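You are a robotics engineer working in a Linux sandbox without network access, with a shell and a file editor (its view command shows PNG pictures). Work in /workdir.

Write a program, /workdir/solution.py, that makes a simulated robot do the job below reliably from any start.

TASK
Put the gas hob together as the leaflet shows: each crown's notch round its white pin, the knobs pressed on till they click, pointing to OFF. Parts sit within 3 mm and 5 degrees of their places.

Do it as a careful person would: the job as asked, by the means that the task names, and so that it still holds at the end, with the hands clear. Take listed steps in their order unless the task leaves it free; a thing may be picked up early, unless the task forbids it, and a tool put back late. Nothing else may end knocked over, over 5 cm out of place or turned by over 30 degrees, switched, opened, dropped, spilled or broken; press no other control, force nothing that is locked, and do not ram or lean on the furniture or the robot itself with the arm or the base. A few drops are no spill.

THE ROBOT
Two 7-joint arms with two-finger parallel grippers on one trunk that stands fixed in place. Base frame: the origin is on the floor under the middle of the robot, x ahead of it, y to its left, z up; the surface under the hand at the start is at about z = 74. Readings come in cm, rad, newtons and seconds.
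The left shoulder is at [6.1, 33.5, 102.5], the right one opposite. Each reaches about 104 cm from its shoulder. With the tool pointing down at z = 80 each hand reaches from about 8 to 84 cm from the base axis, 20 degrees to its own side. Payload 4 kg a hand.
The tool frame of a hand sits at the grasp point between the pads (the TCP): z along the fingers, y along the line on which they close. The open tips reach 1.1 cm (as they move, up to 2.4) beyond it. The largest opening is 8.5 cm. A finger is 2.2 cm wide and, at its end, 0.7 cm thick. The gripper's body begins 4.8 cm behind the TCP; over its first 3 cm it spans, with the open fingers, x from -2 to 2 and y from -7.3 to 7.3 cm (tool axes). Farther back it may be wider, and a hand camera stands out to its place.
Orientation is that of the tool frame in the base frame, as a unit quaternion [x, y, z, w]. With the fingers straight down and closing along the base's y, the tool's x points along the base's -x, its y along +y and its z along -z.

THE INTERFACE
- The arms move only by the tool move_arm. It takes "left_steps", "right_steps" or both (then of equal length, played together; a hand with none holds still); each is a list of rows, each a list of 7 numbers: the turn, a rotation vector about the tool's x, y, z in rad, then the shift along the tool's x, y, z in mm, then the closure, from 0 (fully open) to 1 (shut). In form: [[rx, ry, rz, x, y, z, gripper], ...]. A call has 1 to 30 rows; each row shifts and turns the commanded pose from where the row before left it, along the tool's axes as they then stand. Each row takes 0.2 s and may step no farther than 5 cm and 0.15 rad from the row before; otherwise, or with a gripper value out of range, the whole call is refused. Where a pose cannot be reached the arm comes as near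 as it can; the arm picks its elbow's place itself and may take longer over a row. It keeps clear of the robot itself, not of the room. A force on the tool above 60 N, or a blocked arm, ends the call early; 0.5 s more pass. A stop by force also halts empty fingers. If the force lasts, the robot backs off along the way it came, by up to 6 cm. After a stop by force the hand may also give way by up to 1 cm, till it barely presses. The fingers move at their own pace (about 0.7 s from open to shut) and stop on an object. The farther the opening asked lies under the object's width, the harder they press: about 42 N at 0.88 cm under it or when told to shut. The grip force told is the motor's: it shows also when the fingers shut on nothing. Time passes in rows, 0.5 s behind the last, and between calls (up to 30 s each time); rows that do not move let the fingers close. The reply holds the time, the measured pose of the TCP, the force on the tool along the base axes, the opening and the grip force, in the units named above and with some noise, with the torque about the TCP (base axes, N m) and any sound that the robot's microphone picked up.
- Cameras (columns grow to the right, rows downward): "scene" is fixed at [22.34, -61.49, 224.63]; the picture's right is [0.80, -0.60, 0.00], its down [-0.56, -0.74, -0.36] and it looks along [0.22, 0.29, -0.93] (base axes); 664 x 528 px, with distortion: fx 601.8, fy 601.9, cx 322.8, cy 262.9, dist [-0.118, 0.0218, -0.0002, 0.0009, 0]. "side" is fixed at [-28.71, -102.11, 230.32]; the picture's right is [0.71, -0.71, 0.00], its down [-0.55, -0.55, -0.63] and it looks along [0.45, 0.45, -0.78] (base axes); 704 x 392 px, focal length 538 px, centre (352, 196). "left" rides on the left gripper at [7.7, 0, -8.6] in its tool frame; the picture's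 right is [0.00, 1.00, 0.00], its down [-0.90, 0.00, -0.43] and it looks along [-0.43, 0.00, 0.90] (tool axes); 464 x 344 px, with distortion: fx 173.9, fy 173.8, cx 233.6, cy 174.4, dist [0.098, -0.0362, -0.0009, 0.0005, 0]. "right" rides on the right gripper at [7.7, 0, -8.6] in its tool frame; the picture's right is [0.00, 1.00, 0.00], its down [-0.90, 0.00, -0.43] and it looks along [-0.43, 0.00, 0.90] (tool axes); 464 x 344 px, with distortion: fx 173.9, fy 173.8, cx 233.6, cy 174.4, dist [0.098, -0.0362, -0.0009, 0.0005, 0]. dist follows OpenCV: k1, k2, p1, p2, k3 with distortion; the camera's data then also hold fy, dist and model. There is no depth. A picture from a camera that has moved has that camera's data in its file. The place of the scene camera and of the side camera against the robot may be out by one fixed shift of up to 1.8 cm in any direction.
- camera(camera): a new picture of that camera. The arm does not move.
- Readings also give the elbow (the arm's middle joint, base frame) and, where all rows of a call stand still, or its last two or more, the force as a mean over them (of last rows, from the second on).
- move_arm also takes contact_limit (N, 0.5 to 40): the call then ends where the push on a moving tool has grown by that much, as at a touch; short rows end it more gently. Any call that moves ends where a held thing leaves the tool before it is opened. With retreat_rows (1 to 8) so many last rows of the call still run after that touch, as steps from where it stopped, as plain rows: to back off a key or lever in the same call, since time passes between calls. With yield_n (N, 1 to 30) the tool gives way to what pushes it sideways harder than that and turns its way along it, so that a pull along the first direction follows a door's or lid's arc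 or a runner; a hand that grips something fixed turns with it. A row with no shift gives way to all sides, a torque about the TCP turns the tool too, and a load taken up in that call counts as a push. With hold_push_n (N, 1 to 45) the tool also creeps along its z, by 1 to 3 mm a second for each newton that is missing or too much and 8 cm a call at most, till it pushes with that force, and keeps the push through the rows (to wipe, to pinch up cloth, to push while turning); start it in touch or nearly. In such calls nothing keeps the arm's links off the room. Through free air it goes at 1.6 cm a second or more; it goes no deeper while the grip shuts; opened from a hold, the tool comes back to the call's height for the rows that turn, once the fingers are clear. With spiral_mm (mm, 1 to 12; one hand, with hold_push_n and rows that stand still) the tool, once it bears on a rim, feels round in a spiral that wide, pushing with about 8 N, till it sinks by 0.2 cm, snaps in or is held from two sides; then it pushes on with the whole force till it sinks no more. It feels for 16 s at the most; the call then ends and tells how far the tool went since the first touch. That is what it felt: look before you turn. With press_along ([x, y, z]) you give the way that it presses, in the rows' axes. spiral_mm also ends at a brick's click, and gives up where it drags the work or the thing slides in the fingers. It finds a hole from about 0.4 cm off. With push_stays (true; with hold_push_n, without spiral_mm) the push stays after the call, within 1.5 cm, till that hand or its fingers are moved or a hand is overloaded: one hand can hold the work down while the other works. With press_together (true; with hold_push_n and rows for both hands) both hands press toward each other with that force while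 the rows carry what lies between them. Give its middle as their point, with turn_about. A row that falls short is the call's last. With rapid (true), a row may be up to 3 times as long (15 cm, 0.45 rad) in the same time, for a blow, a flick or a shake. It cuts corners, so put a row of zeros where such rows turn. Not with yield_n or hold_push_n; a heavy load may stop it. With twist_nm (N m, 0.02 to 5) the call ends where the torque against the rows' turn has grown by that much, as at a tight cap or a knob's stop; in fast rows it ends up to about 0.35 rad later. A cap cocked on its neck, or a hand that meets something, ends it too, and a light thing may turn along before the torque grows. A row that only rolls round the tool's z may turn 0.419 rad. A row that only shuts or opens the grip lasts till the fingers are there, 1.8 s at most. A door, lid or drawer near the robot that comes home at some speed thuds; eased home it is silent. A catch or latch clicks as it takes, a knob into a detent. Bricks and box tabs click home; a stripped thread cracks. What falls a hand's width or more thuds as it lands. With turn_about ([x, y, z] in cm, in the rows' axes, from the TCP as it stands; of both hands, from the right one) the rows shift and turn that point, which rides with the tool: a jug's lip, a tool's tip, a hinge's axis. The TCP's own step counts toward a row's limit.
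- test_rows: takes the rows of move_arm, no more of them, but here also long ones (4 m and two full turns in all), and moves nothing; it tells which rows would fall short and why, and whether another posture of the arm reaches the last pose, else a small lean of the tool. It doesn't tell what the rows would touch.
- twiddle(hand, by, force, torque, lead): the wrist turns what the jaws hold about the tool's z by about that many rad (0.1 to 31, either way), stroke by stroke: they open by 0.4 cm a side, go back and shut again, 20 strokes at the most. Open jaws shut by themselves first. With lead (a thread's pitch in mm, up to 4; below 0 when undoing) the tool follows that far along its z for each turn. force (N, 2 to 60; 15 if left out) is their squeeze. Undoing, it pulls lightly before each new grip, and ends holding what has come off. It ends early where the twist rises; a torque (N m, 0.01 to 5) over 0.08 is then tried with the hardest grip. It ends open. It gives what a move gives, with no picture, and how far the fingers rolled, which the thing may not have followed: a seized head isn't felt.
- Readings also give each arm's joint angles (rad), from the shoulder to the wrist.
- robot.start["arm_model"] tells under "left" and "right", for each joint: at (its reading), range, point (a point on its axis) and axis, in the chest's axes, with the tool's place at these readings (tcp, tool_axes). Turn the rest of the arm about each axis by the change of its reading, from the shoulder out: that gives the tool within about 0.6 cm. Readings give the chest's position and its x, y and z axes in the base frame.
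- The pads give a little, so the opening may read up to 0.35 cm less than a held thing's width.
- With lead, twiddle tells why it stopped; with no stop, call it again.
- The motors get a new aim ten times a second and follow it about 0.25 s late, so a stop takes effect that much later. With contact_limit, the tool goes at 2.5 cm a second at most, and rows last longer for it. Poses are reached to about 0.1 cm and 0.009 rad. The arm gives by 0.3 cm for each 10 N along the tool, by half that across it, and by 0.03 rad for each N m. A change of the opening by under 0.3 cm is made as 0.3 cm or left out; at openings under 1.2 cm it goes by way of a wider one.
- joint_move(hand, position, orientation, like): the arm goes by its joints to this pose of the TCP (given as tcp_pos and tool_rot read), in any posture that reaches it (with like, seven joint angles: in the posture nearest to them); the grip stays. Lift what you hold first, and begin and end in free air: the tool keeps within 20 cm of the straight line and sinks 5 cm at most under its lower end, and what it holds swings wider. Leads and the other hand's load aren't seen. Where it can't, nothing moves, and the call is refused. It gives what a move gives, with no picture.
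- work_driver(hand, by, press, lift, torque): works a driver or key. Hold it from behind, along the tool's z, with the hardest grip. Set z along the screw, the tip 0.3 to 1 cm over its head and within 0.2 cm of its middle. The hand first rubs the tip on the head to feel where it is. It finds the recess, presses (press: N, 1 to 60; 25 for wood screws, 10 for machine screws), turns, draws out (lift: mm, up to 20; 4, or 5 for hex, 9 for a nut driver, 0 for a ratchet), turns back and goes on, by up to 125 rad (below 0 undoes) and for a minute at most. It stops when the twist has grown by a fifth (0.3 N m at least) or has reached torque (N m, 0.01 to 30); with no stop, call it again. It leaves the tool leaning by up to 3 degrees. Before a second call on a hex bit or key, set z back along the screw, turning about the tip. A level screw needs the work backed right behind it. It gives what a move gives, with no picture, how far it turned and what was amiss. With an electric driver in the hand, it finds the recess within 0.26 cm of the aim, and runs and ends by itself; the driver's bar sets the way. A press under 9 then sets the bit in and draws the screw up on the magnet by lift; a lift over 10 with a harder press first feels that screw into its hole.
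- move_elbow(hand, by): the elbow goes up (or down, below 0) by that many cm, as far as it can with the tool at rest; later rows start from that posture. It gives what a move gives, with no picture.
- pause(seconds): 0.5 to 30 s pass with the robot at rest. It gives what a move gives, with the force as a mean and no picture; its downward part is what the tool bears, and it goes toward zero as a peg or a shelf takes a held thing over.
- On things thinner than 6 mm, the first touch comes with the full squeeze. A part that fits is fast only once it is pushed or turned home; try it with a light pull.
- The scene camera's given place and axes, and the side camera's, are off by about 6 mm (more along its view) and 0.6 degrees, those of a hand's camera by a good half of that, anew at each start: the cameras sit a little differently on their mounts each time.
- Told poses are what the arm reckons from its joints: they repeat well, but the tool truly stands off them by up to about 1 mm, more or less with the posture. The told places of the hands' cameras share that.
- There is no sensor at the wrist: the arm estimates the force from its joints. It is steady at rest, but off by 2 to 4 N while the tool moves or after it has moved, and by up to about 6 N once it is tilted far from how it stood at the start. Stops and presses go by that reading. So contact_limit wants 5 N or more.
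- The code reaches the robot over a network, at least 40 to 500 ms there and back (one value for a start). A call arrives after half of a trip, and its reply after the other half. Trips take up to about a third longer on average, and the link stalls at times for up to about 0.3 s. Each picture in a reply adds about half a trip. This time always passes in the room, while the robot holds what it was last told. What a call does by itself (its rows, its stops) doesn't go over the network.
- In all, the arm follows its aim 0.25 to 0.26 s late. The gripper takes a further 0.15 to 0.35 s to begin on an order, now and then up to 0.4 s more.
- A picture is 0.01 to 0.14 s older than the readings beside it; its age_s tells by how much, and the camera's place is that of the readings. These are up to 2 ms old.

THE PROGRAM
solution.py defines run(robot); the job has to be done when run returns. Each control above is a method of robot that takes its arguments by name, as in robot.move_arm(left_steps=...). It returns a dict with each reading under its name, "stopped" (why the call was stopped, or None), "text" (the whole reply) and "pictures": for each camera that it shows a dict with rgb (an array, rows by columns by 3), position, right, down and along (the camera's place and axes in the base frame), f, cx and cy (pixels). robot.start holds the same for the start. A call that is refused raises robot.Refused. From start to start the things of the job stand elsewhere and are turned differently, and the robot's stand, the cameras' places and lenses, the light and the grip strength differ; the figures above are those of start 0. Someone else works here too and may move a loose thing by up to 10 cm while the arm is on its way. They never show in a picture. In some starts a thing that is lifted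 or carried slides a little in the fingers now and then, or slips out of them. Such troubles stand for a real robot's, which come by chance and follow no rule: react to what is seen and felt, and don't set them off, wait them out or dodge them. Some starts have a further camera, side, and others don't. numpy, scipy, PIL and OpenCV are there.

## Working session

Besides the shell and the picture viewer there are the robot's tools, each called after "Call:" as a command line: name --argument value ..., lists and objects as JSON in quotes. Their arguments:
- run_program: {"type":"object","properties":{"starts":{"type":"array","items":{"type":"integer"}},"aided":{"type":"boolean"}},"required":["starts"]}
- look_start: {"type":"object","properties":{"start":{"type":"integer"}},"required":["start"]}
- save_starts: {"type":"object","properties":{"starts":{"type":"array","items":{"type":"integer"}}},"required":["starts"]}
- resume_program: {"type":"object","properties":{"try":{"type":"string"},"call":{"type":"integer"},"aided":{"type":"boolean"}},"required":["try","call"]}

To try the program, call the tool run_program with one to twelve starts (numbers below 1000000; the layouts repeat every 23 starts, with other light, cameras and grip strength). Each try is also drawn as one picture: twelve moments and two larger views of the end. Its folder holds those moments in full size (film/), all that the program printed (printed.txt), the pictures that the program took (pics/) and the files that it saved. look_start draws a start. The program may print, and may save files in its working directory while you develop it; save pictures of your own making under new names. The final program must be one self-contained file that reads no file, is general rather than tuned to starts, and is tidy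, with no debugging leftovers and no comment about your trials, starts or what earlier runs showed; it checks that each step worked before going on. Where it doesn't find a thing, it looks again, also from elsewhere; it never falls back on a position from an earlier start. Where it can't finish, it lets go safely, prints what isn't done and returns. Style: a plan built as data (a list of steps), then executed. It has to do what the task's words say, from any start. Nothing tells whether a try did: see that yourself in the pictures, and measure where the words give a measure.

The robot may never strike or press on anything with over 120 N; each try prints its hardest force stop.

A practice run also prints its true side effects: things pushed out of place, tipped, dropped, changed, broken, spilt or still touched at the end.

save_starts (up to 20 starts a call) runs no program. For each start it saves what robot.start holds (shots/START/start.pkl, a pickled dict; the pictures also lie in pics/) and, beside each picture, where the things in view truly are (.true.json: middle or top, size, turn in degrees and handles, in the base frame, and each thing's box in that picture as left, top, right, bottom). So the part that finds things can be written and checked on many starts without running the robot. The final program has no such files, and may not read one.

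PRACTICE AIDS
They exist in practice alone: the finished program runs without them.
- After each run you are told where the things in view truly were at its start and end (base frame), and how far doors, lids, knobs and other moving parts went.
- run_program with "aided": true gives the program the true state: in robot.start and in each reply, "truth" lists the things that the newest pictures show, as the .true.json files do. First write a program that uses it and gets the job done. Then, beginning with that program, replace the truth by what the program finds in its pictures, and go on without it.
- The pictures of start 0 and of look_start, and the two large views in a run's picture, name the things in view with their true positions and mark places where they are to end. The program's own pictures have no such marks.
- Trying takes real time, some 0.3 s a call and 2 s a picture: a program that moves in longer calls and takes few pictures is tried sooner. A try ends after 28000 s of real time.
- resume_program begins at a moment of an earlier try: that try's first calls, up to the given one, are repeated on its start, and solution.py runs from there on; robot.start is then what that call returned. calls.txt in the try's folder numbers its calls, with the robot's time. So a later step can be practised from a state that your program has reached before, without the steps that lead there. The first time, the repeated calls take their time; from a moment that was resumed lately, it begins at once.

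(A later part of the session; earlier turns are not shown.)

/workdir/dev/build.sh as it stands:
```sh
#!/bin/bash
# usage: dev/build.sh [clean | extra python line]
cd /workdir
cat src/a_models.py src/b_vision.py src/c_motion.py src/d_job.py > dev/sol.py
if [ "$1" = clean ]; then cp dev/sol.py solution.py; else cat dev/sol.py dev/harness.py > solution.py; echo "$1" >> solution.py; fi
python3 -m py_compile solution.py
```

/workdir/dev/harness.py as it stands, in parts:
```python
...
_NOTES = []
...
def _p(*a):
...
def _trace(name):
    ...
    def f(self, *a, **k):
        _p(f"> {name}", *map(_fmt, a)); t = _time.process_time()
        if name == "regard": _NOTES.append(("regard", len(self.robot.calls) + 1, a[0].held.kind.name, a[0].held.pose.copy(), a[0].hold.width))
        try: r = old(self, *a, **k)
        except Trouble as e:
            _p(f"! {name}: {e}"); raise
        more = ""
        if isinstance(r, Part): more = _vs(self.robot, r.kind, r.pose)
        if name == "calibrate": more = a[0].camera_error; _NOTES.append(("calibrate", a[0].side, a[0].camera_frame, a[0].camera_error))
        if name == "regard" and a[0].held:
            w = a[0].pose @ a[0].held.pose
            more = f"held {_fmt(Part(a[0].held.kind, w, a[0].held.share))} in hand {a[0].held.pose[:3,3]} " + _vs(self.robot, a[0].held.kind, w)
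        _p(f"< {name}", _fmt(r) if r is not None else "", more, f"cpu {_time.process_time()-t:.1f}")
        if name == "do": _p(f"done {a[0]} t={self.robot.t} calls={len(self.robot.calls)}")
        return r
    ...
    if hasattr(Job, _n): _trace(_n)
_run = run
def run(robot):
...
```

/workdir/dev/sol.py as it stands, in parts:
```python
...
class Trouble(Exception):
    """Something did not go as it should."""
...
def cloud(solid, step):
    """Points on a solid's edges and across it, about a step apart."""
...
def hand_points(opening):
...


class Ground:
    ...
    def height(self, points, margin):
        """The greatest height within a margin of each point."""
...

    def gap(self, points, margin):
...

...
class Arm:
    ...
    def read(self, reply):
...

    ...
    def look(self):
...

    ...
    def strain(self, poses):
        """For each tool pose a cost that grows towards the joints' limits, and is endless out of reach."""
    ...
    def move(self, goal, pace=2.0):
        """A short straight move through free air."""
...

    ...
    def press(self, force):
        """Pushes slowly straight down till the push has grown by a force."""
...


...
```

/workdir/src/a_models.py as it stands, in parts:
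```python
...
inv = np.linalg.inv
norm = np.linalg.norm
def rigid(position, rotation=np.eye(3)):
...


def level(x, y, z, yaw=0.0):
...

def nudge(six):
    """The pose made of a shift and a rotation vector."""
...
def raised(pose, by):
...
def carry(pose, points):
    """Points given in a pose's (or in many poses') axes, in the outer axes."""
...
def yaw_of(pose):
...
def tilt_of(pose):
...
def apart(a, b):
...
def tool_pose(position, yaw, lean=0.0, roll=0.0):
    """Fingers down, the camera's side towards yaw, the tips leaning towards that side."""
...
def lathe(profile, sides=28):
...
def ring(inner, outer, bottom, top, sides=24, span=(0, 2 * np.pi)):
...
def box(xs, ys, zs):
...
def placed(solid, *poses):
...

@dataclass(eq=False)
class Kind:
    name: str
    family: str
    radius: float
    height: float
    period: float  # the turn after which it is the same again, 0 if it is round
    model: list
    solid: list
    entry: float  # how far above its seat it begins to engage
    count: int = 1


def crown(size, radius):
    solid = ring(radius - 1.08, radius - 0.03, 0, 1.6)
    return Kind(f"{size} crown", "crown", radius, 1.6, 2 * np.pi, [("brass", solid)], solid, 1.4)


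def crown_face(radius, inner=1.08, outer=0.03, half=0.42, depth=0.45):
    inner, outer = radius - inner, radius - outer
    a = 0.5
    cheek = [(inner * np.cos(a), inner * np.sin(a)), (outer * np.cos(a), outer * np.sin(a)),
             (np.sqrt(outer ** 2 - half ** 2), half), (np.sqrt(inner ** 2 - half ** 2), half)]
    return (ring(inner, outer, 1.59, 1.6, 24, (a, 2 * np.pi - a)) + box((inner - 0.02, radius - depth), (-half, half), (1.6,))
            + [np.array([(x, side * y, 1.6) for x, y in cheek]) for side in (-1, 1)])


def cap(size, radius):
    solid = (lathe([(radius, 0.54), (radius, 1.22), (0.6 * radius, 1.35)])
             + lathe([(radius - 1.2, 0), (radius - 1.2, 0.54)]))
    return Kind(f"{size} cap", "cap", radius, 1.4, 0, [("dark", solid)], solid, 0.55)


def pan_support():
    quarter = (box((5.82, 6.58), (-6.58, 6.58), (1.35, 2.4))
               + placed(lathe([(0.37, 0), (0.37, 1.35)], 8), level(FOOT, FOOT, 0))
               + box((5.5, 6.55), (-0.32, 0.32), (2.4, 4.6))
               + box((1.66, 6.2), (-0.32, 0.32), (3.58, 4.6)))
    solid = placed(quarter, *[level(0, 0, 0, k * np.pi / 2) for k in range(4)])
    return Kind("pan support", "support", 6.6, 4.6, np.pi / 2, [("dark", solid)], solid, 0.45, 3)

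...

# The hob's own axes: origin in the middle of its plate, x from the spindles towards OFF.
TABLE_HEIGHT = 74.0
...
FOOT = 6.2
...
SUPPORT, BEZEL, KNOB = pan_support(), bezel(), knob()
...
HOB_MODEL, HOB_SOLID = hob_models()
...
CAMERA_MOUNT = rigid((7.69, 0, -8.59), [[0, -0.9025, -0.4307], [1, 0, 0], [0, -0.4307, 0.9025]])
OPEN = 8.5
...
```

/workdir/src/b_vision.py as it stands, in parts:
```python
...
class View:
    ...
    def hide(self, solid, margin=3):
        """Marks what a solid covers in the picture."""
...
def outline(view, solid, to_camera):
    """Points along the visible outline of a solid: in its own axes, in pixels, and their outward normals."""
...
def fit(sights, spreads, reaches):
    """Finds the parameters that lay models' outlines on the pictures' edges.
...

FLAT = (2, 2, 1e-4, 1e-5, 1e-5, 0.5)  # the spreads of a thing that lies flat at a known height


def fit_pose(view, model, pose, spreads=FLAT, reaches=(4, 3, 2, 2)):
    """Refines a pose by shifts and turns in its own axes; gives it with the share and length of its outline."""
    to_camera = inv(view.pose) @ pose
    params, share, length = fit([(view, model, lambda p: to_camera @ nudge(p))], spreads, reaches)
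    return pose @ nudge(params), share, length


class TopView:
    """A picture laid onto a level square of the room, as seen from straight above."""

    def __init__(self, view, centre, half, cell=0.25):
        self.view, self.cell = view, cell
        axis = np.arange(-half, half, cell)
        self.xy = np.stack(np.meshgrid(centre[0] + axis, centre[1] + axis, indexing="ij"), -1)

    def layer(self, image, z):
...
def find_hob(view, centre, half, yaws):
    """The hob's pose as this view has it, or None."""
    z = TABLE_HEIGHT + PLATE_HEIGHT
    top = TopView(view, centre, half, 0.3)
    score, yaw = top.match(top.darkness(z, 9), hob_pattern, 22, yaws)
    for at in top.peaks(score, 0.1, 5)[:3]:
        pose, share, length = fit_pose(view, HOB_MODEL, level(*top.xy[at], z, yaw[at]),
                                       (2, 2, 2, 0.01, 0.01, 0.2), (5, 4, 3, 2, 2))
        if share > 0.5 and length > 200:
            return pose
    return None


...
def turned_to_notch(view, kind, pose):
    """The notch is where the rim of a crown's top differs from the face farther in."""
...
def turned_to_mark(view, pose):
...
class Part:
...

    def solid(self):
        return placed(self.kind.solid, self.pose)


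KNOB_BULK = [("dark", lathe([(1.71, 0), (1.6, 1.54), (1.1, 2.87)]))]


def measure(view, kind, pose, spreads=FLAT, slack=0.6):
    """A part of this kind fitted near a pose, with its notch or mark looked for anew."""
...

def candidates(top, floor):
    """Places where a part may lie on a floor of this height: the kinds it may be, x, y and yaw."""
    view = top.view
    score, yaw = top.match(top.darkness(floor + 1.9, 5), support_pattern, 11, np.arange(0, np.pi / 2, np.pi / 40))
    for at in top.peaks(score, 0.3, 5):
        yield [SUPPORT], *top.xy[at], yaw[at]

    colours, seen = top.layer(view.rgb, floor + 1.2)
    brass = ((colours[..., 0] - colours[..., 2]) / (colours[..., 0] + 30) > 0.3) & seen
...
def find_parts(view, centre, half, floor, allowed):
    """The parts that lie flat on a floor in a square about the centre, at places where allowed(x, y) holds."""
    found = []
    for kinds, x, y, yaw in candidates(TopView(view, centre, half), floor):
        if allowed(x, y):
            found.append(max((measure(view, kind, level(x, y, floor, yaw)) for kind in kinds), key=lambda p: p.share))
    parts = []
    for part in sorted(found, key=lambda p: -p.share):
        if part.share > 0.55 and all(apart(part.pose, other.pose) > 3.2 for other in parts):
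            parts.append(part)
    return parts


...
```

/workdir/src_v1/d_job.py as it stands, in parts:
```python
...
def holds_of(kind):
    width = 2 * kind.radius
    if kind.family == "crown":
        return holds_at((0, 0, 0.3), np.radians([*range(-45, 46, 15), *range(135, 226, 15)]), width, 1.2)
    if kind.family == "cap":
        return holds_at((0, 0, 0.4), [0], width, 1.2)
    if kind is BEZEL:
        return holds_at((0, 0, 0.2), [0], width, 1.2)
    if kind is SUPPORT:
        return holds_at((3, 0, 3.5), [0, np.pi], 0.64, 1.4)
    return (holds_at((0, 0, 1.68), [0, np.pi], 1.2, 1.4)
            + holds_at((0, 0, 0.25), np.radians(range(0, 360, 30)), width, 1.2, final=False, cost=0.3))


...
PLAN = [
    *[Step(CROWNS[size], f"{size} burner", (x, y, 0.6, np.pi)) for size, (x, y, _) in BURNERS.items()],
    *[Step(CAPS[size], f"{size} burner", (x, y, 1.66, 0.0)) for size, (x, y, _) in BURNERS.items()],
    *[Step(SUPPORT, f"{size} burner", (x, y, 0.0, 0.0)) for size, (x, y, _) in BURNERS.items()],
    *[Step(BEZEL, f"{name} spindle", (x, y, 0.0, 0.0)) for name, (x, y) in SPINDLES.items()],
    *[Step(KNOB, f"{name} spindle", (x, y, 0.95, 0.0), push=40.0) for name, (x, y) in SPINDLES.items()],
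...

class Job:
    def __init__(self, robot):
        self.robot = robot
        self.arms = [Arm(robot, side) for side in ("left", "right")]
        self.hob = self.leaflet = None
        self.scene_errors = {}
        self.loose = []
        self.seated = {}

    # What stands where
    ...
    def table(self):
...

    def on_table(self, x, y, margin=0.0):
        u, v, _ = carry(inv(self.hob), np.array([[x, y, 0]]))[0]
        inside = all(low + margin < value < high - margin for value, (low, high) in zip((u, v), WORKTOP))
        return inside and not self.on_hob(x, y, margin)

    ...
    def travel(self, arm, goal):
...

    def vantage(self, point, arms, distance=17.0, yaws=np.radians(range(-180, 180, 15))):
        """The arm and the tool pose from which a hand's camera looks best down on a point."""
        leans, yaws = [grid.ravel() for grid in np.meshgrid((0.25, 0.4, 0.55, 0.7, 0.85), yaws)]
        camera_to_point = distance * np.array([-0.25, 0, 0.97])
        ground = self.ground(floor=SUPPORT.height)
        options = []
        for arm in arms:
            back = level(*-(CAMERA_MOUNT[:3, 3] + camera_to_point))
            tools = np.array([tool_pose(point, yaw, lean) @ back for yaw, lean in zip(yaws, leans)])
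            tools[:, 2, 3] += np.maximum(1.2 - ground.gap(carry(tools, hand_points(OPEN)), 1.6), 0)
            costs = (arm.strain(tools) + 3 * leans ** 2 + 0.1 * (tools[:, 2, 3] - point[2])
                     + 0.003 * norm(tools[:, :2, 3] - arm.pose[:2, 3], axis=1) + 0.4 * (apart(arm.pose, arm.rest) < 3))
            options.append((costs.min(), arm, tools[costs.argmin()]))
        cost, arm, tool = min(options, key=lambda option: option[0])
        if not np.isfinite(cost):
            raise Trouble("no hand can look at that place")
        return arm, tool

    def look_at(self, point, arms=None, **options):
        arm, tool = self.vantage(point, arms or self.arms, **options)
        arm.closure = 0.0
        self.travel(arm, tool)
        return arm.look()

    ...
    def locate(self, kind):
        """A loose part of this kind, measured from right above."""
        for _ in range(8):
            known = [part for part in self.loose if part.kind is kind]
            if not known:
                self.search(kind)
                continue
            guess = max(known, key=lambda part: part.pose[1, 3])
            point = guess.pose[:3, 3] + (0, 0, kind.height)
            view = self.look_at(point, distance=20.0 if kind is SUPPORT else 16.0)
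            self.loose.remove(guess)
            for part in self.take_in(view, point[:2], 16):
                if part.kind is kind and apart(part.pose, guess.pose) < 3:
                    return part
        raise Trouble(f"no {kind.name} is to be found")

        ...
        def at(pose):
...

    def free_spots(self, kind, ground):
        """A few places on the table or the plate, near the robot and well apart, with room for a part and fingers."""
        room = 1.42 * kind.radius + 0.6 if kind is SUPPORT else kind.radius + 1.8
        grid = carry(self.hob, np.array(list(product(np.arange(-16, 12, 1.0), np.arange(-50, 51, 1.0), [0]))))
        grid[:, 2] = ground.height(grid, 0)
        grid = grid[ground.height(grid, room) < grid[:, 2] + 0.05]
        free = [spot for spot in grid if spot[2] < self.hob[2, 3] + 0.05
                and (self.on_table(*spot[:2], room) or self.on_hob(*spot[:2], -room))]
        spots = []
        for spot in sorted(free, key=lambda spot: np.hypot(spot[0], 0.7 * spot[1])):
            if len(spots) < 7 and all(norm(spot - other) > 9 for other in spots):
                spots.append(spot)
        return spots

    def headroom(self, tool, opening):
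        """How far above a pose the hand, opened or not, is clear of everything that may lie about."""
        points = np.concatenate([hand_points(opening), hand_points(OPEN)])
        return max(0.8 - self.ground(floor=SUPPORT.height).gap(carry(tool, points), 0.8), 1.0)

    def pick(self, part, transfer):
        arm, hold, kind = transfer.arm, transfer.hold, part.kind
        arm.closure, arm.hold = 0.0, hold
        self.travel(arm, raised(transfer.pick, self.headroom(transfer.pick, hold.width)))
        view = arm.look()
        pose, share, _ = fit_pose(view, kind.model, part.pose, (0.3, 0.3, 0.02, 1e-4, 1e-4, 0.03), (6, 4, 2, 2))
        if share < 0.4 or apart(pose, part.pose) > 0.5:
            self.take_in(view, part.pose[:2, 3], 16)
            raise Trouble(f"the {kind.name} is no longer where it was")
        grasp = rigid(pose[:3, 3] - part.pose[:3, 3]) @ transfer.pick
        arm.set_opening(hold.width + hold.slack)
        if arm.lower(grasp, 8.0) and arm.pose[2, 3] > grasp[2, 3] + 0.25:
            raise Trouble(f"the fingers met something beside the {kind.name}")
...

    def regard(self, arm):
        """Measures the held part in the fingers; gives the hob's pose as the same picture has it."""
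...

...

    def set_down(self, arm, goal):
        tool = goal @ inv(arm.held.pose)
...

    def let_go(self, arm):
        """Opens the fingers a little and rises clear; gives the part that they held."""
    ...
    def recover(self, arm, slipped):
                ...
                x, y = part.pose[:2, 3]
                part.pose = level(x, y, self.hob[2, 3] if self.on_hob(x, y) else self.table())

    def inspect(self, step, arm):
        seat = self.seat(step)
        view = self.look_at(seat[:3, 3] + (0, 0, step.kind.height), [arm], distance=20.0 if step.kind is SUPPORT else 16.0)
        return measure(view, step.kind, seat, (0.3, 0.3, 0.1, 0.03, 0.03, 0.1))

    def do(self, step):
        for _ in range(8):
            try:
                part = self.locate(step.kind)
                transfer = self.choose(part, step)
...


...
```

```bash
cd /workdir; python3 - <<'EOF'
p='src/a_models.py';s=open(p).read()
a=s.index('@dataclass(eq=False)\nclass Kind');b=s.index("# The hob's own axes")
s=s[:a]+'''@dataclass(eq=False)
class Kind:
    name: str
    family: str
    radius: float
    height: float
    period: float  # the turn after which it is the same again, 0 if it is round
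    solid: list
    bulk: list  # its model in a far view
    model: list  # and in a near one
    entry: float  # how far above its seat it begins to engage
    ledge: float  # how far above its seat it stays at least if it misses it
    count: int = 1


def crown(size, radius):
    inner, outer, half, a = radius - 1.03, radius - 0.06, 0.42, 0.5
    cheek = [(inner * np.cos(a), inner * np.sin(a)), (outer * np.cos(a), outer * np.sin(a)),
             (np.sqrt(outer ** 2 - half ** 2), half), (np.sqrt(inner ** 2 - half ** 2), half)]
    face = (ring(inner, outer, 1.59, 1.6, 24, (a, 2 * np.pi - a))
            + box((inner - 0.02, radius - 0.52), (-half, half), (1.6,))
            + [np.array([(x, side * y, 1.6) for x, y in cheek]) for side in (-1, 1)])
    solid = ring(radius - 1.08, radius - 0.03, 0, 1.6)
    return Kind(f"{size} crown", "crown", radius, 1.6, 2 * np.pi, solid, [("brass", solid)], [("any", face)], 1.4, 0.85)


def cap(size, radius):
    solid = (lathe([(radius, 0.54), (radius, 1.22), (0.6 * radius, 1.35)])
             + lathe([(radius - 1.2, 0), (radius - 1.2, 0.54)]))
    return Kind(f"{size} cap", "cap", radius, 1.4, 0, solid, [("dark", solid)], [("any", solid)], 0.55, 0.54)


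def pan_support():
    quarter = (box((5.82, 6.58), (-6.58, 6.58), (1.35, 2.4))
               + placed(lathe([(0.37, 0), (0.37, 1.35)], 8), level(FOOT, FOOT, 0))
               + box((5.5, 6.55), (-0.32, 0.32), (2.4, 4.6))
               + box((1.66, 6.2), (-0.32, 0.32), (3.58, 4.6)))
    solid = placed(quarter, *[level(0, 0, 0, k * np.pi / 2) for k in range(4)])
    model = [("dark", solid)]
    return Kind("pan support", "support", 6.6, 4.6, np.pi / 2, solid, model, model, 0.45, 0.41, 3)


def bezel():
    model = [("any", ring(0.85, 2.03, 0.86, 0.87))]
    return Kind("bezel", "bezel", 2.03, 0.9, 0, ring(0.85, 2.03, 0, 0.9, 12), model, model, 2.1, 0.7, 3)


def knob():
    solid = lathe([(1.71, 0), (1.6, 1.54)]) + box((-1.5, 1.5), (-0.55, 0.55), (1.54, 2.87))
    bulk = lathe([(1.71, 0), (1.6, 1.54), (1.1, 2.87)])
    mark = box((0.08, 1.36), (-0.18, 0.18), (2.87, 2.88))
    model = [("dark", solid), ("light", mark)]
    return Kind("knob", "knob", 1.7, 2.9, 2 * np.pi, solid, [("dark", bulk)], model, 1.25, 1.0, 3)


'''+s[b:]
open(p,'w').write(s)

p='src/b_vision.py';s=open(p).read()
a=s.index('def fit_pose(');b=s.index('class TopView')
s=s[:a]+'''def fit_pose(views, model, pose, spreads=FLAT, reaches=(4, 3, 2, 2)):
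    """Refines a pose by shifts and turns in its own axes; gives it with the share and length of its outline."""
    def sight(view):
        to_camera = inv(view.pose) @ pose
        return view, model, lambda p: to_camera @ nudge(p)

    params, share, length = fit([sight(view) for view in views], spreads, reaches)
    return pose @ nudge(params), share, length


'''+s[b:]
s=s.replace('''FLAT = (2, 2, 1e-4, 1e-5, 1e-5, 0.5)  # the spreads of a thing that lies flat at a known height
''','''FLAT = (2, 2, 1e-4, 1e-5, 1e-5, 0.5)  # the spreads of a thing that lies flat at a known height
FREE = (0.5, 0.5, 0.3, 0.08, 0.08, 0.2)
''')
s=s.replace('fit_pose(view, HOB_MODEL','fit_pose([view], HOB_MODEL')
a=s.index('KNOB_BULK = ');b=s.index('def candidates(')
s=s[:a]+'''def measure(views, kind, pose, spreads=FLAT, slack=0.6):
    """A part of this kind fitted near a pose, with its notch or mark looked for anew."""
    scale = views[0].focal[0] / norm(pose[:3, 3] - views[0].pose[:3, 3])
    reach = max(3.0, round(slack * scale))
    pose, share, length = fit_pose(views, kind.bulk, pose, spreads, (reach, 0.5 * reach + 1, 2, 2))
    if kind is KNOB:
        pose = turned_to_mark(views[0], pose)
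    elif kind.family == "crown":
        pose = turned_to_notch(views[0], kind, pose)
    if kind is KNOB or kind.family == "crown" and scale > 7:
        pose, share, length = fit_pose(views, kind.model, pose, spreads, (3, 2, 2))
    return Part(kind, pose, share * min(1.0, length / (2.8 * kind.radius * scale)))


def fit_held(view, tool, part, looseness):
    """A held part, its pose in tool axes, fitted anew: it may have slid, swung or turned between the pads."""
    kind = part.kind
    middle = rigid(carry(part.pose, np.array([[0, 0, kind.height / 2]]))[0])
    to_camera = inv(view.pose) @ tool

    def pose(p):
        return middle @ nudge([*p[:5], 0]) @ inv(middle) @ part.pose @ level(0, 0, 0, p[5])

    spreads = (looseness, 0.03, looseness, 0.003, 0.2 * looseness, 0.1 if kind.family == "crown" else 0.003)
    reaches = (10, 7, 4, 2, 2) if looseness > 0.1 else (4, 3, 2, 2)
    params, share, _ = fit([(view, kind.model, lambda p: to_camera @ pose(p))], spreads, reaches)
    return Part(kind, pose(params), share)


'''+s[b:]
s=s.replace('measure(view, kind, level(x, y, floor, yaw))','measure([view], kind, level(x, y, floor, yaw))')
s=s.replace('''    def solid(self):
        return placed(self.kind.solid, self.pose)
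''','''    def solid(self):
        return placed(self.kind.solid, self.pose)

    def middle(self):
        return (self.pose @ level(0, 0, self.kind.height / 2))[:3, 3]
''')
s=s.replace("rigid(carry(part.pose, np.array([[0, 0, kind.height / 2]]))[0])","rigid(part.middle())")
open(p,'w').write(s)

p='src/d_job.py';s=open(p).read()
s=s.replace("np.radians([*range(-45, 46, 15), *range(135, 226, 15)])","np.radians([-45, -15, 15, 45, 135, 165, 195, 225])")
a=s.index('    def vantage(');b=s.index('    def look_at(')
s=s[:a]+'''    def vantage(self, point, arms, distance=17.0, slant=0.0, yaws=ALL_ROUND):
        """The arm and the tool pose from which a hand's camera looks best down on a point, at a slant."""
        off_axis = 0.25 + slant / 2
        leans, yaws = [grid.ravel() for grid in np.meshgrid(off_axis - slant + 0.15 * np.arange(5), yaws)]
        back = level(*-(CAMERA_MOUNT[:3, 3] + distance * np.array([-np.sin(off_axis), 0, np.cos(off_axis)])))
        tools = np.array([tool_pose(point, yaw, lean) @ back for yaw, lean in zip(yaws, leans)])
        gaps = self.ground(floor=SUPPORT.height).gap(carry(tools, hand_points(OPEN)), 1.6)
        tools[:, 2, 3] += np.maximum(1.2 - gaps, 0)
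        options = []
        for arm in arms:
            costs = (arm.strain(tools) + 3 * (leans - leans.min() + 0.25) ** 2 + 0.1 * (tools[:, 2, 3] - point[2])
                     + 0.003 * norm(tools[:, :2, 3] - arm.pose[:2, 3], axis=1) + 0.4 * (apart(arm.pose, arm.rest) < 3))
            options.append((costs.min(), arm, tools[costs.argmin()]))
        cost, arm, tool = min(options, key=lambda option: option[0])
        if not np.isfinite(cost):
            raise Trouble("no hand can look at that place")
        return arm, tool

'''+s[b:]
s=s.replace('''class Job:
''','''ALL_ROUND = np.radians(range(-180, 180, 15))


class Job:
''')
a=s.index('    def free_spots(');b=s.index('    def headroom(')
s=s[:a]+'''    def free_spots(self, kind, ground):
        """A few places on the table or the plate, near the robot and well apart, with room for a part and fingers."""
        room = 1.42 * kind.radius + 0.6 if kind is SUPPORT else kind.radius + 1.8
        grid = carry(self.hob, np.array(list(product(np.arange(-16, 12, 1.0), np.arange(-50, 51, 1.0), [0]))))
        grid = np.array([(x, y, self.floor(x, y)) for x, y, _ in grid
                         if self.on_table(x, y, room) or self.on_hob(x, y, -room)])
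        spots = []
        for spot in sorted(grid[ground.gap(grid[:, None], room) > -0.05], key=lambda at: np.hypot(at[0], 0.7 * at[1])):
            if len(spots) < 7 and all(norm(spot - other) > 9 for other in spots):
                spots.append(spot)
        return spots

'''+s[b:]
s=s.replace('''    def on_table(self''','''    def floor(self, x, y):
        return self.hob[2, 3] if self.on_hob(x, y) else self.table()

    def on_table(self''')
s=s.replace("level(x, y, self.hob[2, 3] if self.on_hob(x, y) else self.table())","level(x, y, self.floor(x, y))")
s=s.replace("fit_pose(view, kind.model, part.pose, (0.3","fit_pose([view], kind.model, part.pose, (0.3")
a=s.index('    def regard(');b=s.index('    def set_down(')
s=s[:a]+'''    def against_bare(self, arm, tool):
        """A tool pose near this one from which the held part is seen against the bare plate or table."""
        ground, points = self.ground(), cloud(arm.held.solid(), 1.5)
        shifts = np.array([level(r * np.cos(a), r * np.sin(a), 0) for r in (0, 3, 5, 7) for a in ALL_ROUND[::2]])
        tools = shifts @ tool
        gaps = ground.gap(carry(tools, np.concatenate([points, hand_points(arm.hold.width)])), 1.6)
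        tools[:, 2, 3] += np.maximum(1.2 - gaps, 0)
        cameras = (tools @ CAMERA_MOUNT)[:, None, :3, 3]
        rays = carry(tools, points) - cameras
        behind = cameras + rays * (self.hob[2, 3] + 0.5 - cameras[..., 2:]) / rays[..., 2:]
        clutter = (ground.height(behind, 0.8) > self.hob[2, 3] + 0.1).mean(1)
        return tools[np.argmin(clutter + 0.02 * norm(tools[:, :3, 3] - tool[:3, 3], axis=1) + 0.2 * arm.strain(tools))]

    def regard(self, arm):
        """Measures the held part in the fingers; gives the hob's pose as the same picture has it."""
        view = arm.look()
        still, slid = [fit_held(view, arm.pose, arm.held, looseness) for looseness in (0.012, 0.3)]
        moved = norm(slid.middle() - arm.held.middle()) > 0.25 or tilt_of(inv(arm.held.pose) @ slid.pose) > 0.07
        arm.held = slid if moved and slid.share > still.share + 0.05 else still
        view.hide(placed(arm.held.solid(), arm.pose))
        for part in self.seated.values():
            view.hide(part.solid())
        hob, share, length = fit_pose([view], HOB_MODEL, self.hob, (0.1, 0.1, 0.03, 1e-4, 1e-4, 0.002), (3, 2, 2))
        return hob if share > 0.5 else self.hob

    def seat_part(self, arm, goal, step):
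        """Brings the held part over its seat, lowers it in by touch, and presses it home if it has to click."""
        kind, on_hob = step.kind, inv(self.hob) @ goal
        arm.clicked = False
        for _ in range(2):
            above = raised(goal @ inv(arm.held.pose), kind.entry + 0.7)
            self.travel(arm, self.against_bare(arm, above) if kind.family in ("cap", "knob") else above)
            tool = self.regard(arm) @ on_hob @ inv(arm.held.pose)
            arm.lower(raised(tool, -0.4), 6.0)
            if arm.pose[2, 3] < tool[2, 3] + 0.55 * kind.ledge:
                break
            arm.move(raised(arm.pose, 1.0))
        else:
            raise Trouble(f"the {kind.name} does not go down into its seat")
        if step.push and not arm.clicked:
            arm.press(step.push)
            if not arm.clicked:
                raise Trouble(f"the {kind.name} has not clicked")
        return self.let_go(arm)

'''+s[b:]
a=s.index('    def inspect(');b=s.index('    def do(')
s=s[:a]+'''    def inspect(self, step, arm):
        seat = self.seat(step)
        point, distance = seat[:3, 3] + (0, 0, step.kind.height), 20.0 if step.kind is SUPPORT else 16.0
        views = [self.look_at(point, [arm], distance=distance, slant=0.7)]
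        views += [self.look_at(point, [arm], distance=distance, slant=0.7,
                               yaws=yaw_of(arm.pose) + np.radians([-110, -90, -70, 70, 90, 110]))]
        return measure(views, step.kind, seat, FREE)

'''+s[b:]
open(p,'w').write(s)

p='dev/harness.py';s=open(p).read()
s=s.replace('''        try: r = old(self, *a, **k)
''','''        try: r = old(self, *a, **k)
''').replace('''        if name == "calibrate":''','''        if name == "inspect": _NOTES.append(("inspect", len(self.robot.calls), PLAN.index(a[0]), self.hob.copy()))
        if name == "calibrate":''')
s=s.replace('''_run = run''','''_lower = Arm.lower
def lower(self, goal, limit):
    r = _lower(self, goal, limit)
    _p(f"  lower {self.held.kind.name if self.held else 'empty'} touch {r} miss {(self.pose - goal)[:3,3].round(2)}")
    return r
Arm.lower = lower
_fit_held = fit_held
def fit_held(view, tool, part, looseness):
    r = _fit_held(view, tool, part, looseness)
    _p(f"  fit_held {part.kind.name} {looseness} shift {(r.middle() - part.middle()).round(2)} tilt {np.degrees(tilt_of(inv(part.pose) @ r.pose)):.1f} turn {np.degrees(yaw_of(inv(part.pose) @ r.pose)):.1f} s {r.share:.2f}")
    return r
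_run = run''')
open(p,'w').write(s)
EOF
dev/build.sh; cat dev/t_plan.py | head -40; timeout 550 python3 dev/t_plan.py 2>&1 | tail -30
```

```text
from sol import *
import pickle,json,time,sys
NM={'knob bezel':'bezel','hob knob':'knob'}
K={k.name:k for k in KINDS}
class R: pass
def world(s):
    r=R();r.start=pickle.load(open(f'shots/{s}/start.pkl','rb'));j=Job(r)
    T={}
    for c in ['scene','side','left','right']:
        try: t=json.load(open(f'shots/{s}/pics/000_{c}.true.json'))['things']
        except: continue
        for x in t: T[(x['name'],tuple(x['centre']))]=x
    for x in T.values():
        if x['name']=='gas hob': j.hob=level(*x['centre'][:2],78);continue
        k=K[NM.get(x['name'],x['name'].replace(' burner',''))]
        j.loose.append(Part(k,level(*x['centre'][:2],74,np.radians(x['yaw']+{'crown':-90,'knob':90}.get(k.family,0)))))
    j.leaflet=j.hob@level(25,0,-4)
    v=View(r.start['pictures']['scene']);h=find_hob(v,(65,-5),50,np.arange(-np.pi,np.pi,np.pi/36))
    if h is not None:
        v.pose=j.hob@inv(h)@v.pose;j.leaflet,_=find_leaflet(v,j.hob)
    return j
if __name__=='__main__':
  for s in map(int,sys.argv[1:]) if len(sys.argv)>1 else range(23):
    j=world(s);out=[];t0=time.time()
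    for step in PLAN:
        o=''
        for _ in range(3):
            p=max((p for p in j.loose if p.kind is step.kind),key=lambda p:p.pose[1,3])
            try:
                j.vantage(p.pose[:3,3]+(0,0,p.kind.height),j.arms)
                t=j.choose(p,step)
            except Trouble as e: o+='FAIL '+str(e);break
            j.loose.remove(p)
            o+=f"{t.arm.side[0].upper()}{np.degrees(np.arcsin(t.pick[2,0])):.0f}({t.cost:.1f})"
            if t.final: j.seated[step]=Part(step.kind,j.seat(step));break
            o+='>'+('P' if t.goal[2,3]>77 else 'T')+'>';j.loose.append(Part(p.kind,t.goal))
        out.append(o)
    print(s,j.hob[:2,3],' '.join(out),round(time.time()-t0))
0 [ 65. -20.] R20(1.2) L-10(0.8) L0(0.1)>T>R0(0.4) R10(0.2) R0(0.0) R10(0.2) L20(1.3) L0(0.2) R30(2.2) R0(0.1) R20(1.4) R0(0.1) R0(0.3) R0(0.2) R0(0.0) 2
1 [ 65. -10.] L20(1.4) L0(0.8) L30(1.4)>P>R10(0.4) R10(0.7) R0(0.0) R10(0.2) L10(0.7) L0(0.0) R10(0.2) L50(3.9) R0(0.1) R0(0.1) R0(0.2) R0(0.4) R10(0.2) 3
2 [65. -5.] L10(0.9) L20(0.9)>P>L-0(0.2) R20(1.5) R20(0.7) R0(0.0) R10(0.2) L10(0.3) L0(0.0) R10(0.2) L0(0.1) R0(0.1) R0(0.1) R0(0.1)>T>L0(0.2) R0(0.2) R0(0.1) 5
3 [ 65. -10.] L20(1.6) L0(0.2) L10(0.6)>P>R10(0.4) R30(1.4) R0(0.0) R10(0.2) R10(0.5) L0(0.1) R20(0.7) L10(0.3) R0(0.1) R0(0.1) R0(0.2) R0(0.2) R0(0.1) 2
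4 [ 65. -15.] L20(2.1) L40(3.3) L40(2.8) R20(1.1) R0(0.0) R10(0.2) L20(0.8) R0(0.1) R0(0.0) R10(0.3) R0(0.1) R10(0.3) R20(1.4)>T>R0(0.2) R0(0.2) R0(0.1) 5
5 [65.  0.] L10(0.4) L30(2.1)>P>R0(0.3) L10(0.5)>P>R10(0.4) R30(1.4) R0(0.1) R10(0.3) L10(0.2) L0(0.0) R10(0.2) L0(0.1) R0(0.1) R10(0.3) L10(0.3) R0(0.2) R0(0.2)>T>L10(0.3) 6
6 [65. -5.] L20(1.2) L30(2.9) L30(2.0) R20(0.7) R10(0.2) R10(0.2) L10(0.3) L0(0.0) R10(0.2) L0(0.1) R10(0.3) R0(0.1) R0(0.0) R0(0.0) R20(1.5)>T>R-0(0.1) 3
7 [ 65. -10.] L20(1.1) L0(0.9) L30(1.9) R20(1.3) R20(0.7) R10(0.2) L20(0.7) L0(0.0) R0(0.1) L10(0.3) R0(0.1) R0(0.1) R0(0.1)>T>L10(0.4) R-10(1.2) R0(0.4) 3
8 [65. -5.] L10(0.6) L0(0.3) L30(1.7) R30(1.9) R30(1.4) R10(0.2) L10(0.3) L0(0.0) R10(0.2) L0(0.1) R30(1.6) R0(0.1) R0(0.0) R-10(1.1) R0(0.1) 1
9 [65. -5.] L-10(1.7) L0(0.8) L30(1.5) R30(1.8) R0(0.1) R10(0.2) L30(1.6) L0(0.0) R10(0.2) L0(0.1) R0(0.1) R0(0.1) R0(0.1)>T>L0(0.2) R0(0.2) R0(0.3) 3
10 [65.  0.] L10(1.0) L20(0.8) L20(1.2) R20(1.0) R0(0.1) R10(0.2) L10(0.2) L0(0.0) R10(0.2) L0(0.1) R0(0.1) R0(0.1) R0(0.0) R0(0.0) R0(0.1) 1
11 [65. -5.] L10(1.1) L50(4.7) L30(1.7) R20(0.7) R0(0.0) R20(0.7) L10(0.3) L0(0.1) R10(0.2) L0(0.1) R20(0.9) R0(0.1) R-10(0.7) R0(0.3)>T>R0(0.2) R0(0.3)>T>R0(0.2) 6
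12 [65.  0.] L10(0.5) L10(0.3) L20(1.5) R30(1.4) R10(0.6) R10(0.2) L10(0.2) L0(0.0) R10(0.2) L0(0.1) R0(0.1) R0(0.1) R0(0.1) R-10(0.8) R0(0.2) 1
13 [65.  0.] L10(0.3) L-20(1.7) L20(1.4) R30(2.0) R0(0.1) R10(0.3) L10(0.2) L10(0.3) R10(0.2) L0(0.1) R0(0.2) R0(0.1) R0(0.2) R10(0.6)>T>R0(0.0) R0(0.1) 3
14 [70. -5.] L20(1.8) L0(0.9) L50(4.1)>P>R20(0.8) R30(1.4) R10(0.2) R20(0.7) L20(0.7) L0(0.0) R30(2.1) L10(0.3) R0(0.1) R0(0.1) R0(0.6) R0(1.2) R0(0.2)>T>R0(0.3) 4
15 [65. -5.] L10(0.6) L0(0.2) L40(2.6)>P>R10(0.4) R20(0.7) R0(0.0) R20(1.0) L10(0.3) L0(0.0) R10(0.2) L0(0.1) R0(0.1) R0(0.1) R0(0.1) R40(3.0)>T>R-0(0.3) R0(0.4) 4
16 [ 65. -10.] L20(0.9) L0(0.5) R20(0.8) R30(1.4) R20(1.2) R10(0.2) L20(0.7) L0(0.0) R0(0.1) L20(0.9) R0(0.1) R0(0.1) R0(0.0) R-10(1.3) R0(1.1) 1
17 [65.  0.] L10(0.4) L0(0.1) L30(2.0) R20(0.9) R0(0.1) R10(0.2) L20(0.7) L0(0.0) R10(0.2) L0(0.1) R0(0.1) R0(0.2) R0(0.3) R0(0.2)>T>L10(0.3) R0(0.5) 3
18 [65. -5.] L20(1.2) L30(1.5)>P>R0(0.3) L30(1.6) R20(0.7) R10(0.2) R10(0.2) L10(0.4) L0(0.0) R10(0.2) L0(0.1) R0(0.1) R20(1.4) R0(0.0) R0(0.2)>T>R0(0.3) R0(0.1) 4
19 [65.  0.] L10(0.4) L10(1.0) L20(1.5) R30(1.4) R20(0.7) R10(0.3) L10(0.4) L0(0.0) R10(0.2) L0(0.1) R0(0.1) R0(0.1) R0(0.1) R0(0.2)>T>L10(0.3) R-10(1.4) 3
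20 [ 65. -10.] L20(1.1) L0(0.4) L30(2.4) R10(0.7) R0(0.0) R10(0.2) R10(0.5) L0(0.1) R10(0.4) L10(0.4) R0(0.2) R0(0.1) R0(0.3) R0(0.0) R30(1.8)>T>R-0(0.2) 3
21 [ 65. -10.] L0(0.3)>P>R20(0.8) L20(1.5) L30(2.2) R20(0.7) R20(1.3) R10(0.2) L10(0.7) L0(0.0) R0(0.1) L10(0.4) R0(0.1) R0(0.1) R0(0.0) R0(0.0) R30(2.4) 2
22 [70. -5.] L20(1.7) L0(0.5) L10(0.4)>P>R20(1.0) R30(1.4) R10(0.2) R30(1.8) L20(0.7) L0(0.0) R30(2.1) L10(0.3) R0(0.2) R20(0.8) R0(0.3)>T>R10(0.2) R0(0.2) R0(0.0) 4
```

```bash
cd /workdir; python3 - <<'EOF'
p='src/d_job.py';s=open(p).read()
s=s.replace('''            tool = self.regard(arm) @ on_hob @ inv(arm.held.pose)
''','''            tool = self.regard(arm) @ on_hob @ inv(arm.held.pose)
            if apart(arm.pose, tool) > 1.0:
                self.travel(arm, raised(tool, kind.entry + 0.7))
''')
s=s.replace('''        views += [self.look_at(point, [arm], distance=distance, slant=0.7,
                               yaws=yaw_of(arm.pose) + np.radians([-110, -90, -70, 70, 90, 110]))]
''','''        views += [self.look_at(point, [arm], distance=distance, slant=0.7,
                               yaws=yaw_of(arm.pose) + np.radians([-110, -90, -70, -50, 50, 70, 90, 110]))]
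''')
s=s.replace('''        for _ in range(8):
            known =''','''        for _ in range(4):
            known =''').replace('''    def do(self, step):
        for _ in range(8):''','''    def do(self, step):
        for _ in range(6):''')
open(p,'w').write(s)
EOF
dev/build.sh
```

```text
(no output)
```

Call:
run_program --starts '[3,4,5,6]' --aided true

```text
start 3: the program ran to its end; ended at 717 s after 296 calls; force stops 0; side effects: none; picture: runs/010_start3/film.png
truly, at the start (base frame, cm): small burner crown middle [67.5, 36.9, 74.8], turned -7.0 degrees; small burner cap middle [62.2, -56.4, 74.7], turned 29.0 degrees; pan support middle [53.8, 20.4, 76.3], turned -180.0 degrees; medium burner crown middle [76.5, 30.1, 74.8], turned 29.0 degrees; medium burner cap middle [85.4, -59.9, 74.7], turned 73.0 degrees; pan support middle [73.0, 16.6, 76.3], turned 81.0 degrees; large burner crown middle [61.2, 45.1, 74.8], turned 150.0 degrees; large burner cap middle [63.9, -64.9, 74.7], turned -15.0 degrees; pan support middle [86.1, -42.8, 76.3], turned 72.0 degrees; knob bezel middle [54.2, -35.8, 74.4], turned 42.0 degrees; knob bezel middle [49.9, -43.4, 74.4], turned 172.0 degrees; knob bezel middle [56.6, 34.8, 74.4], turned -171.0 degrees; hob knob middle [61.3, -48.8, 75.4], turned 167.0 degrees; hob knob middle [55.4, -56.4, 75.4], turned -168.0 degrees; hob knob middle [65.9, -39.8, 75.4], turned -17.0 degrees; gas hob middle [65.0, -10.0, 77.0], turned -90.0 degrees
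truly, at the end (base frame, cm): small burner crown middle [57.3, -1.5, 79.4], turned -91.0 degrees; small burner cap middle [57.3, -1.4, 80.3], turned 76.0 degrees; pan support middle [73.1, -1.6, 80.3], turned 90.0 degrees; medium burner crown middle [73.0, -1.4, 79.4], turned -91.0 degrees; medium burner cap middle [73.0, -1.4, 80.3], turned 118.0 degrees; pan support middle [57.4, -1.5, 80.3], turned 90.0 degrees; large burner crown middle [73.1, -18.5, 79.4], turned -91.0 degrees; large burner cap middle [73.0, -18.5, 80.3], turned 28.0 degrees; pan support middle [73.1, -18.5, 80.3], turned 90.0 degrees; knob bezel middle [58.8, -18.8, 78.4], turned 71.0 degrees; knob bezel middle [55.0, -24.0, 78.4], turned -155.0 degrees; knob bezel middle [55.1, -13.6, 78.4], turned 144.0 degrees; hob knob middle [58.8, -18.8, 80.4], turned -90.0 degrees; hob knob middle [55.0, -24.0, 80.4], turned -90.0 degrees; hob knob middle [55.0, -13.6, 80.4], turned -90.0 degrees

start 4: the program ran to its end; ended at 174 s after 89 calls; force stops 0; side effects: none; picture: runs/010_start4/film.png
truly, at the start (base frame, cm): small burner crown middle [90.7, 13.7, 74.8], turned 179.0 degrees; small burner cap middle [55.8, -62.9, 74.7], turned -86.0 degrees; pan support middle [51.0, 10.7, 76.3], turned 2.0 degrees; medium burner crown middle [59.7, 30.3, 74.8], turned 148.0 degrees; medium burner cap middle [83.4, -55.3, 74.7], turned 63.0 degrees; pan support middle [72.7, 11.8, 76.3], turned -86.0 degrees; large burner crown middle [73.0, 24.9, 74.8], turned -61.0 degrees; large burner cap middle [58.0, -51.9, 74.7], turned -85.0 degrees; pan support middle [72.5, -40.7, 76.3], turned -90.0 degrees; knob bezel middle [50.6, -37.6, 74.4], turned 78.0 degrees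; knob bezel middle [74.5, -51.4, 74.4], turned -169.0 degrees; knob bezel middle [49.6, 23.3, 74.4], turned -105.0 degrees; hob knob middle [54.3, -44.5, 75.4], turned 169.0 degrees; hob knob middle [64.8, -64.6, 75.4], turned -95.0 degrees; hob knob middle [84.9, -41.1, 75.4], turned 132.0 degrees; gas hob middle [65.0, -15.0, 77.0], turned -90.0 degrees
truly, at the end (base frame, cm): small burner crown middle [57.2, -6.5, 79.4], turned -90.0 degrees; small burner cap middle [55.8, -62.9, 74.7], turned -86.0 degrees; pan support middle [51.0, 10.7, 76.3], turned 2.0 degrees; medium burner crown middle [73.0, -6.5, 79.4], turned -91.0 degrees; medium burner cap middle [83.4, -55.3, 74.7], turned 63.0 degrees; pan support middle [72.7, 11.8, 76.3], turned -86.0 degrees; large burner crown middle [73.0, -23.5, 79.4], turned -90.0 degrees; large burner cap middle [58.0, -51.9, 74.7], turned -85.0 degrees; pan support middle [72.5, -40.7, 76.3], turned -90.0 degrees; knob bezel middle [50.6, -37.6, 74.4], turned 78.0 degrees; knob bezel middle [74.5, -51.4, 74.4], turned -169.0 degrees; knob bezel middle [49.6, 23.3, 74.4], turned -105.0 degrees; hob knob middle [54.3, -44.5, 75.4], turned 169.0 degrees; hob knob middle [64.8, -64.6, 75.4], turned -95.0 degrees; hob knob middle [84.9, -41.1, 75.4], turned 132.0 degrees
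large crown on the large burner: no hand can look at that place
large crown on the large burner: no large crown is to be found
large crown on the large burner: no large crown is to be found
large crown on the large burner: no large crown is to be found
large crown on the large burner: no large crown is to be found
large crown on the large burner: no large crown is to be found
Stopped: the large crown on the large burner could not be done.

start 5: the program ran to its end; ended at 750 s after 325 calls; force stops 0; side effects: none; picture: runs/010_start5/film.png
truly, at the start (base frame, cm): small burner crown middle [92.3, 25.6, 74.8], turned 64.0 degrees; small burner cap middle [51.7, -50.0, 74.7], turned 44.0 degrees; pan support middle [56.7, 29.7, 76.3], turned -88.0 degrees; medium burner crown middle [50.9, 41.9, 74.8], turned -36.0 degrees; medium burner cap middle [86.2, -31.7, 74.7], turned 100.0 degrees; pan support middle [72.7, 26.7, 76.3], turned -97.0 degrees; large burner crown middle [73.2, 51.3, 74.8], turned 123.0 degrees; large burner cap middle [67.5, -41.5, 74.7], turned -90.0 degrees; pan support middle [71.7, -28.1, 76.3], turned -74.0 degrees; knob bezel middle [76.5, -47.6, 74.4], turned 34.0 degrees; knob bezel middle [51.0, -39.2, 74.4], turned 101.0 degrees; knob bezel middle [68.9, 42.8, 74.4], turned 154.0 degrees; hob knob middle [69.9, -49.9, 75.4], turned 80.0 degrees; hob knob middle [49.5, -21.2, 75.4], turned -176.0 degrees; hob knob middle [57.4, -37.1, 75.4], turned -18.0 degrees; gas hob middle [65.0, 0.0, 77.0], turned -90.0 degrees
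truly, at the end (base frame, cm): small burner crown middle [57.3, 8.5, 79.4], turned -91.0 degrees; small burner cap middle [57.3, 8.6, 80.3], turned 103.0 degrees; pan support middle [73.0, 8.5, 80.3], turned -89.0 degrees; medium burner crown middle [73.1, 8.5, 79.4], turned -90.0 degrees; medium burner cap middle [73.1, 8.5, 80.3], turned 132.0 degrees; pan support middle [57.2, 8.5, 80.3], turned -90.0 degrees; large burner crown middle [73.1, -8.5, 79.4], turned -89.0 degrees; large burner cap middle [73.0, -8.5, 80.3], turned -30.0 degrees; pan support middle [72.9, -8.5, 80.3], turned -90.0 degrees; knob bezel middle [55.1, -14.0, 78.4], turned 51.0 degrees; knob bezel middle [58.9, -8.8, 78.4], turned 144.0 degrees; knob bezel middle [55.1, -3.6, 78.4], turned 115.0 degrees; hob knob middle [55.0, -14.0, 80.4], turned -90.0 degrees; hob knob middle [55.0, -3.6, 80.4], turned -90.0 degrees; hob knob middle [58.8, -8.8, 80.4], turned -90.0 degrees

start 6: the program ran to its end; ended at 217 s after 91 calls; force stops 0; side effects: none; picture: runs/010_start6/film.png
truly, at the start (base frame, cm): small burner crown middle [91.6, 37.6, 74.8], turned 70.0 degrees; small burner cap middle [72.5, -57.5, 74.7], turned 170.0 degrees; pan support middle [55.5, 22.1, 76.3], turned -94.0 degrees; medium burner crown middle [53.9, 43.8, 74.8], turned 167.0 degrees; medium burner cap middle [59.3, -31.7, 74.7], turned -125.0 degrees; pan support middle [77.6, 25.7, 76.3], turned -102.0 degrees; large burner crown middle [53.2, 34.6, 74.8], turned -179.0 degrees; large burner cap middle [64.9, -60.3, 74.7], turned -9.0 degrees; pan support middle [72.8, -32.4, 76.3], turned -92.0 degrees; knob bezel middle [53.2, -56.3, 74.4], turned 40.0 degrees; knob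 bezel middle [74.2, -49.1, 74.4], turned -31.0 degrees; knob bezel middle [65.9, 36.1, 74.4], turned 87.0 degrees; hob knob middle [59.7, -44.5, 75.4], turned -129.0 degrees; hob knob middle [85.3, -46.9, 75.4], turned -15.0 degrees; hob knob middle [48.6, -46.8, 75.4], turned -102.0 degrees; gas hob middle [65.0, -5.0, 77.0], turned -90.0 degrees
truly, at the end (base frame, cm): small burner crown middle [57.2, 3.5, 79.4], turned -90.0 degrees; small burner cap middle [72.5, -57.5, 74.7], turned 170.0 degrees; pan support middle [55.5, 22.1, 76.3], turned -94.0 degrees; medium burner crown middle [73.0, 3.4, 79.4], turned -90.0 degrees; medium burner cap middle [59.3, -31.7, 74.7], turned -125.0 degrees; pan support middle [77.6, 25.7, 76.3], turned -102.0 degrees; large burner crown middle [73.1, -13.5, 79.4], turned -91.0 degrees; large burner cap middle [64.9, -60.3, 74.7], turned -9.0 degrees; pan support middle [72.8, -32.4, 76.3], turned -92.0 degrees; knob bezel middle [53.2, -56.3, 74.4], turned 40.0 degrees; knob bezel middle [74.2, -49.1, 74.4], turned -31.0 degrees; knob bezel middle [65.9, 36.1, 74.4], turned 87.0 degrees; hob knob middle [59.7, -44.5, 75.4], turned -129.0 degrees; hob knob middle [85.3, -46.9, 75.4], turned -15.0 degrees; hob knob middle [48.6, -46.8, 75.4], turned -102.0 degrees
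large crown on the large burner: no hand can look at that place
large crown on the large burner: no large crown is to be found
large crown on the large burner: no large crown is to be found
large crown on the large burner: no large crown is to be found
large crown on the large burner: no large crown is to be found
large crown on the large burner: no large crown is to be found
Stopped: the large crown on the large burner could not be done.
```

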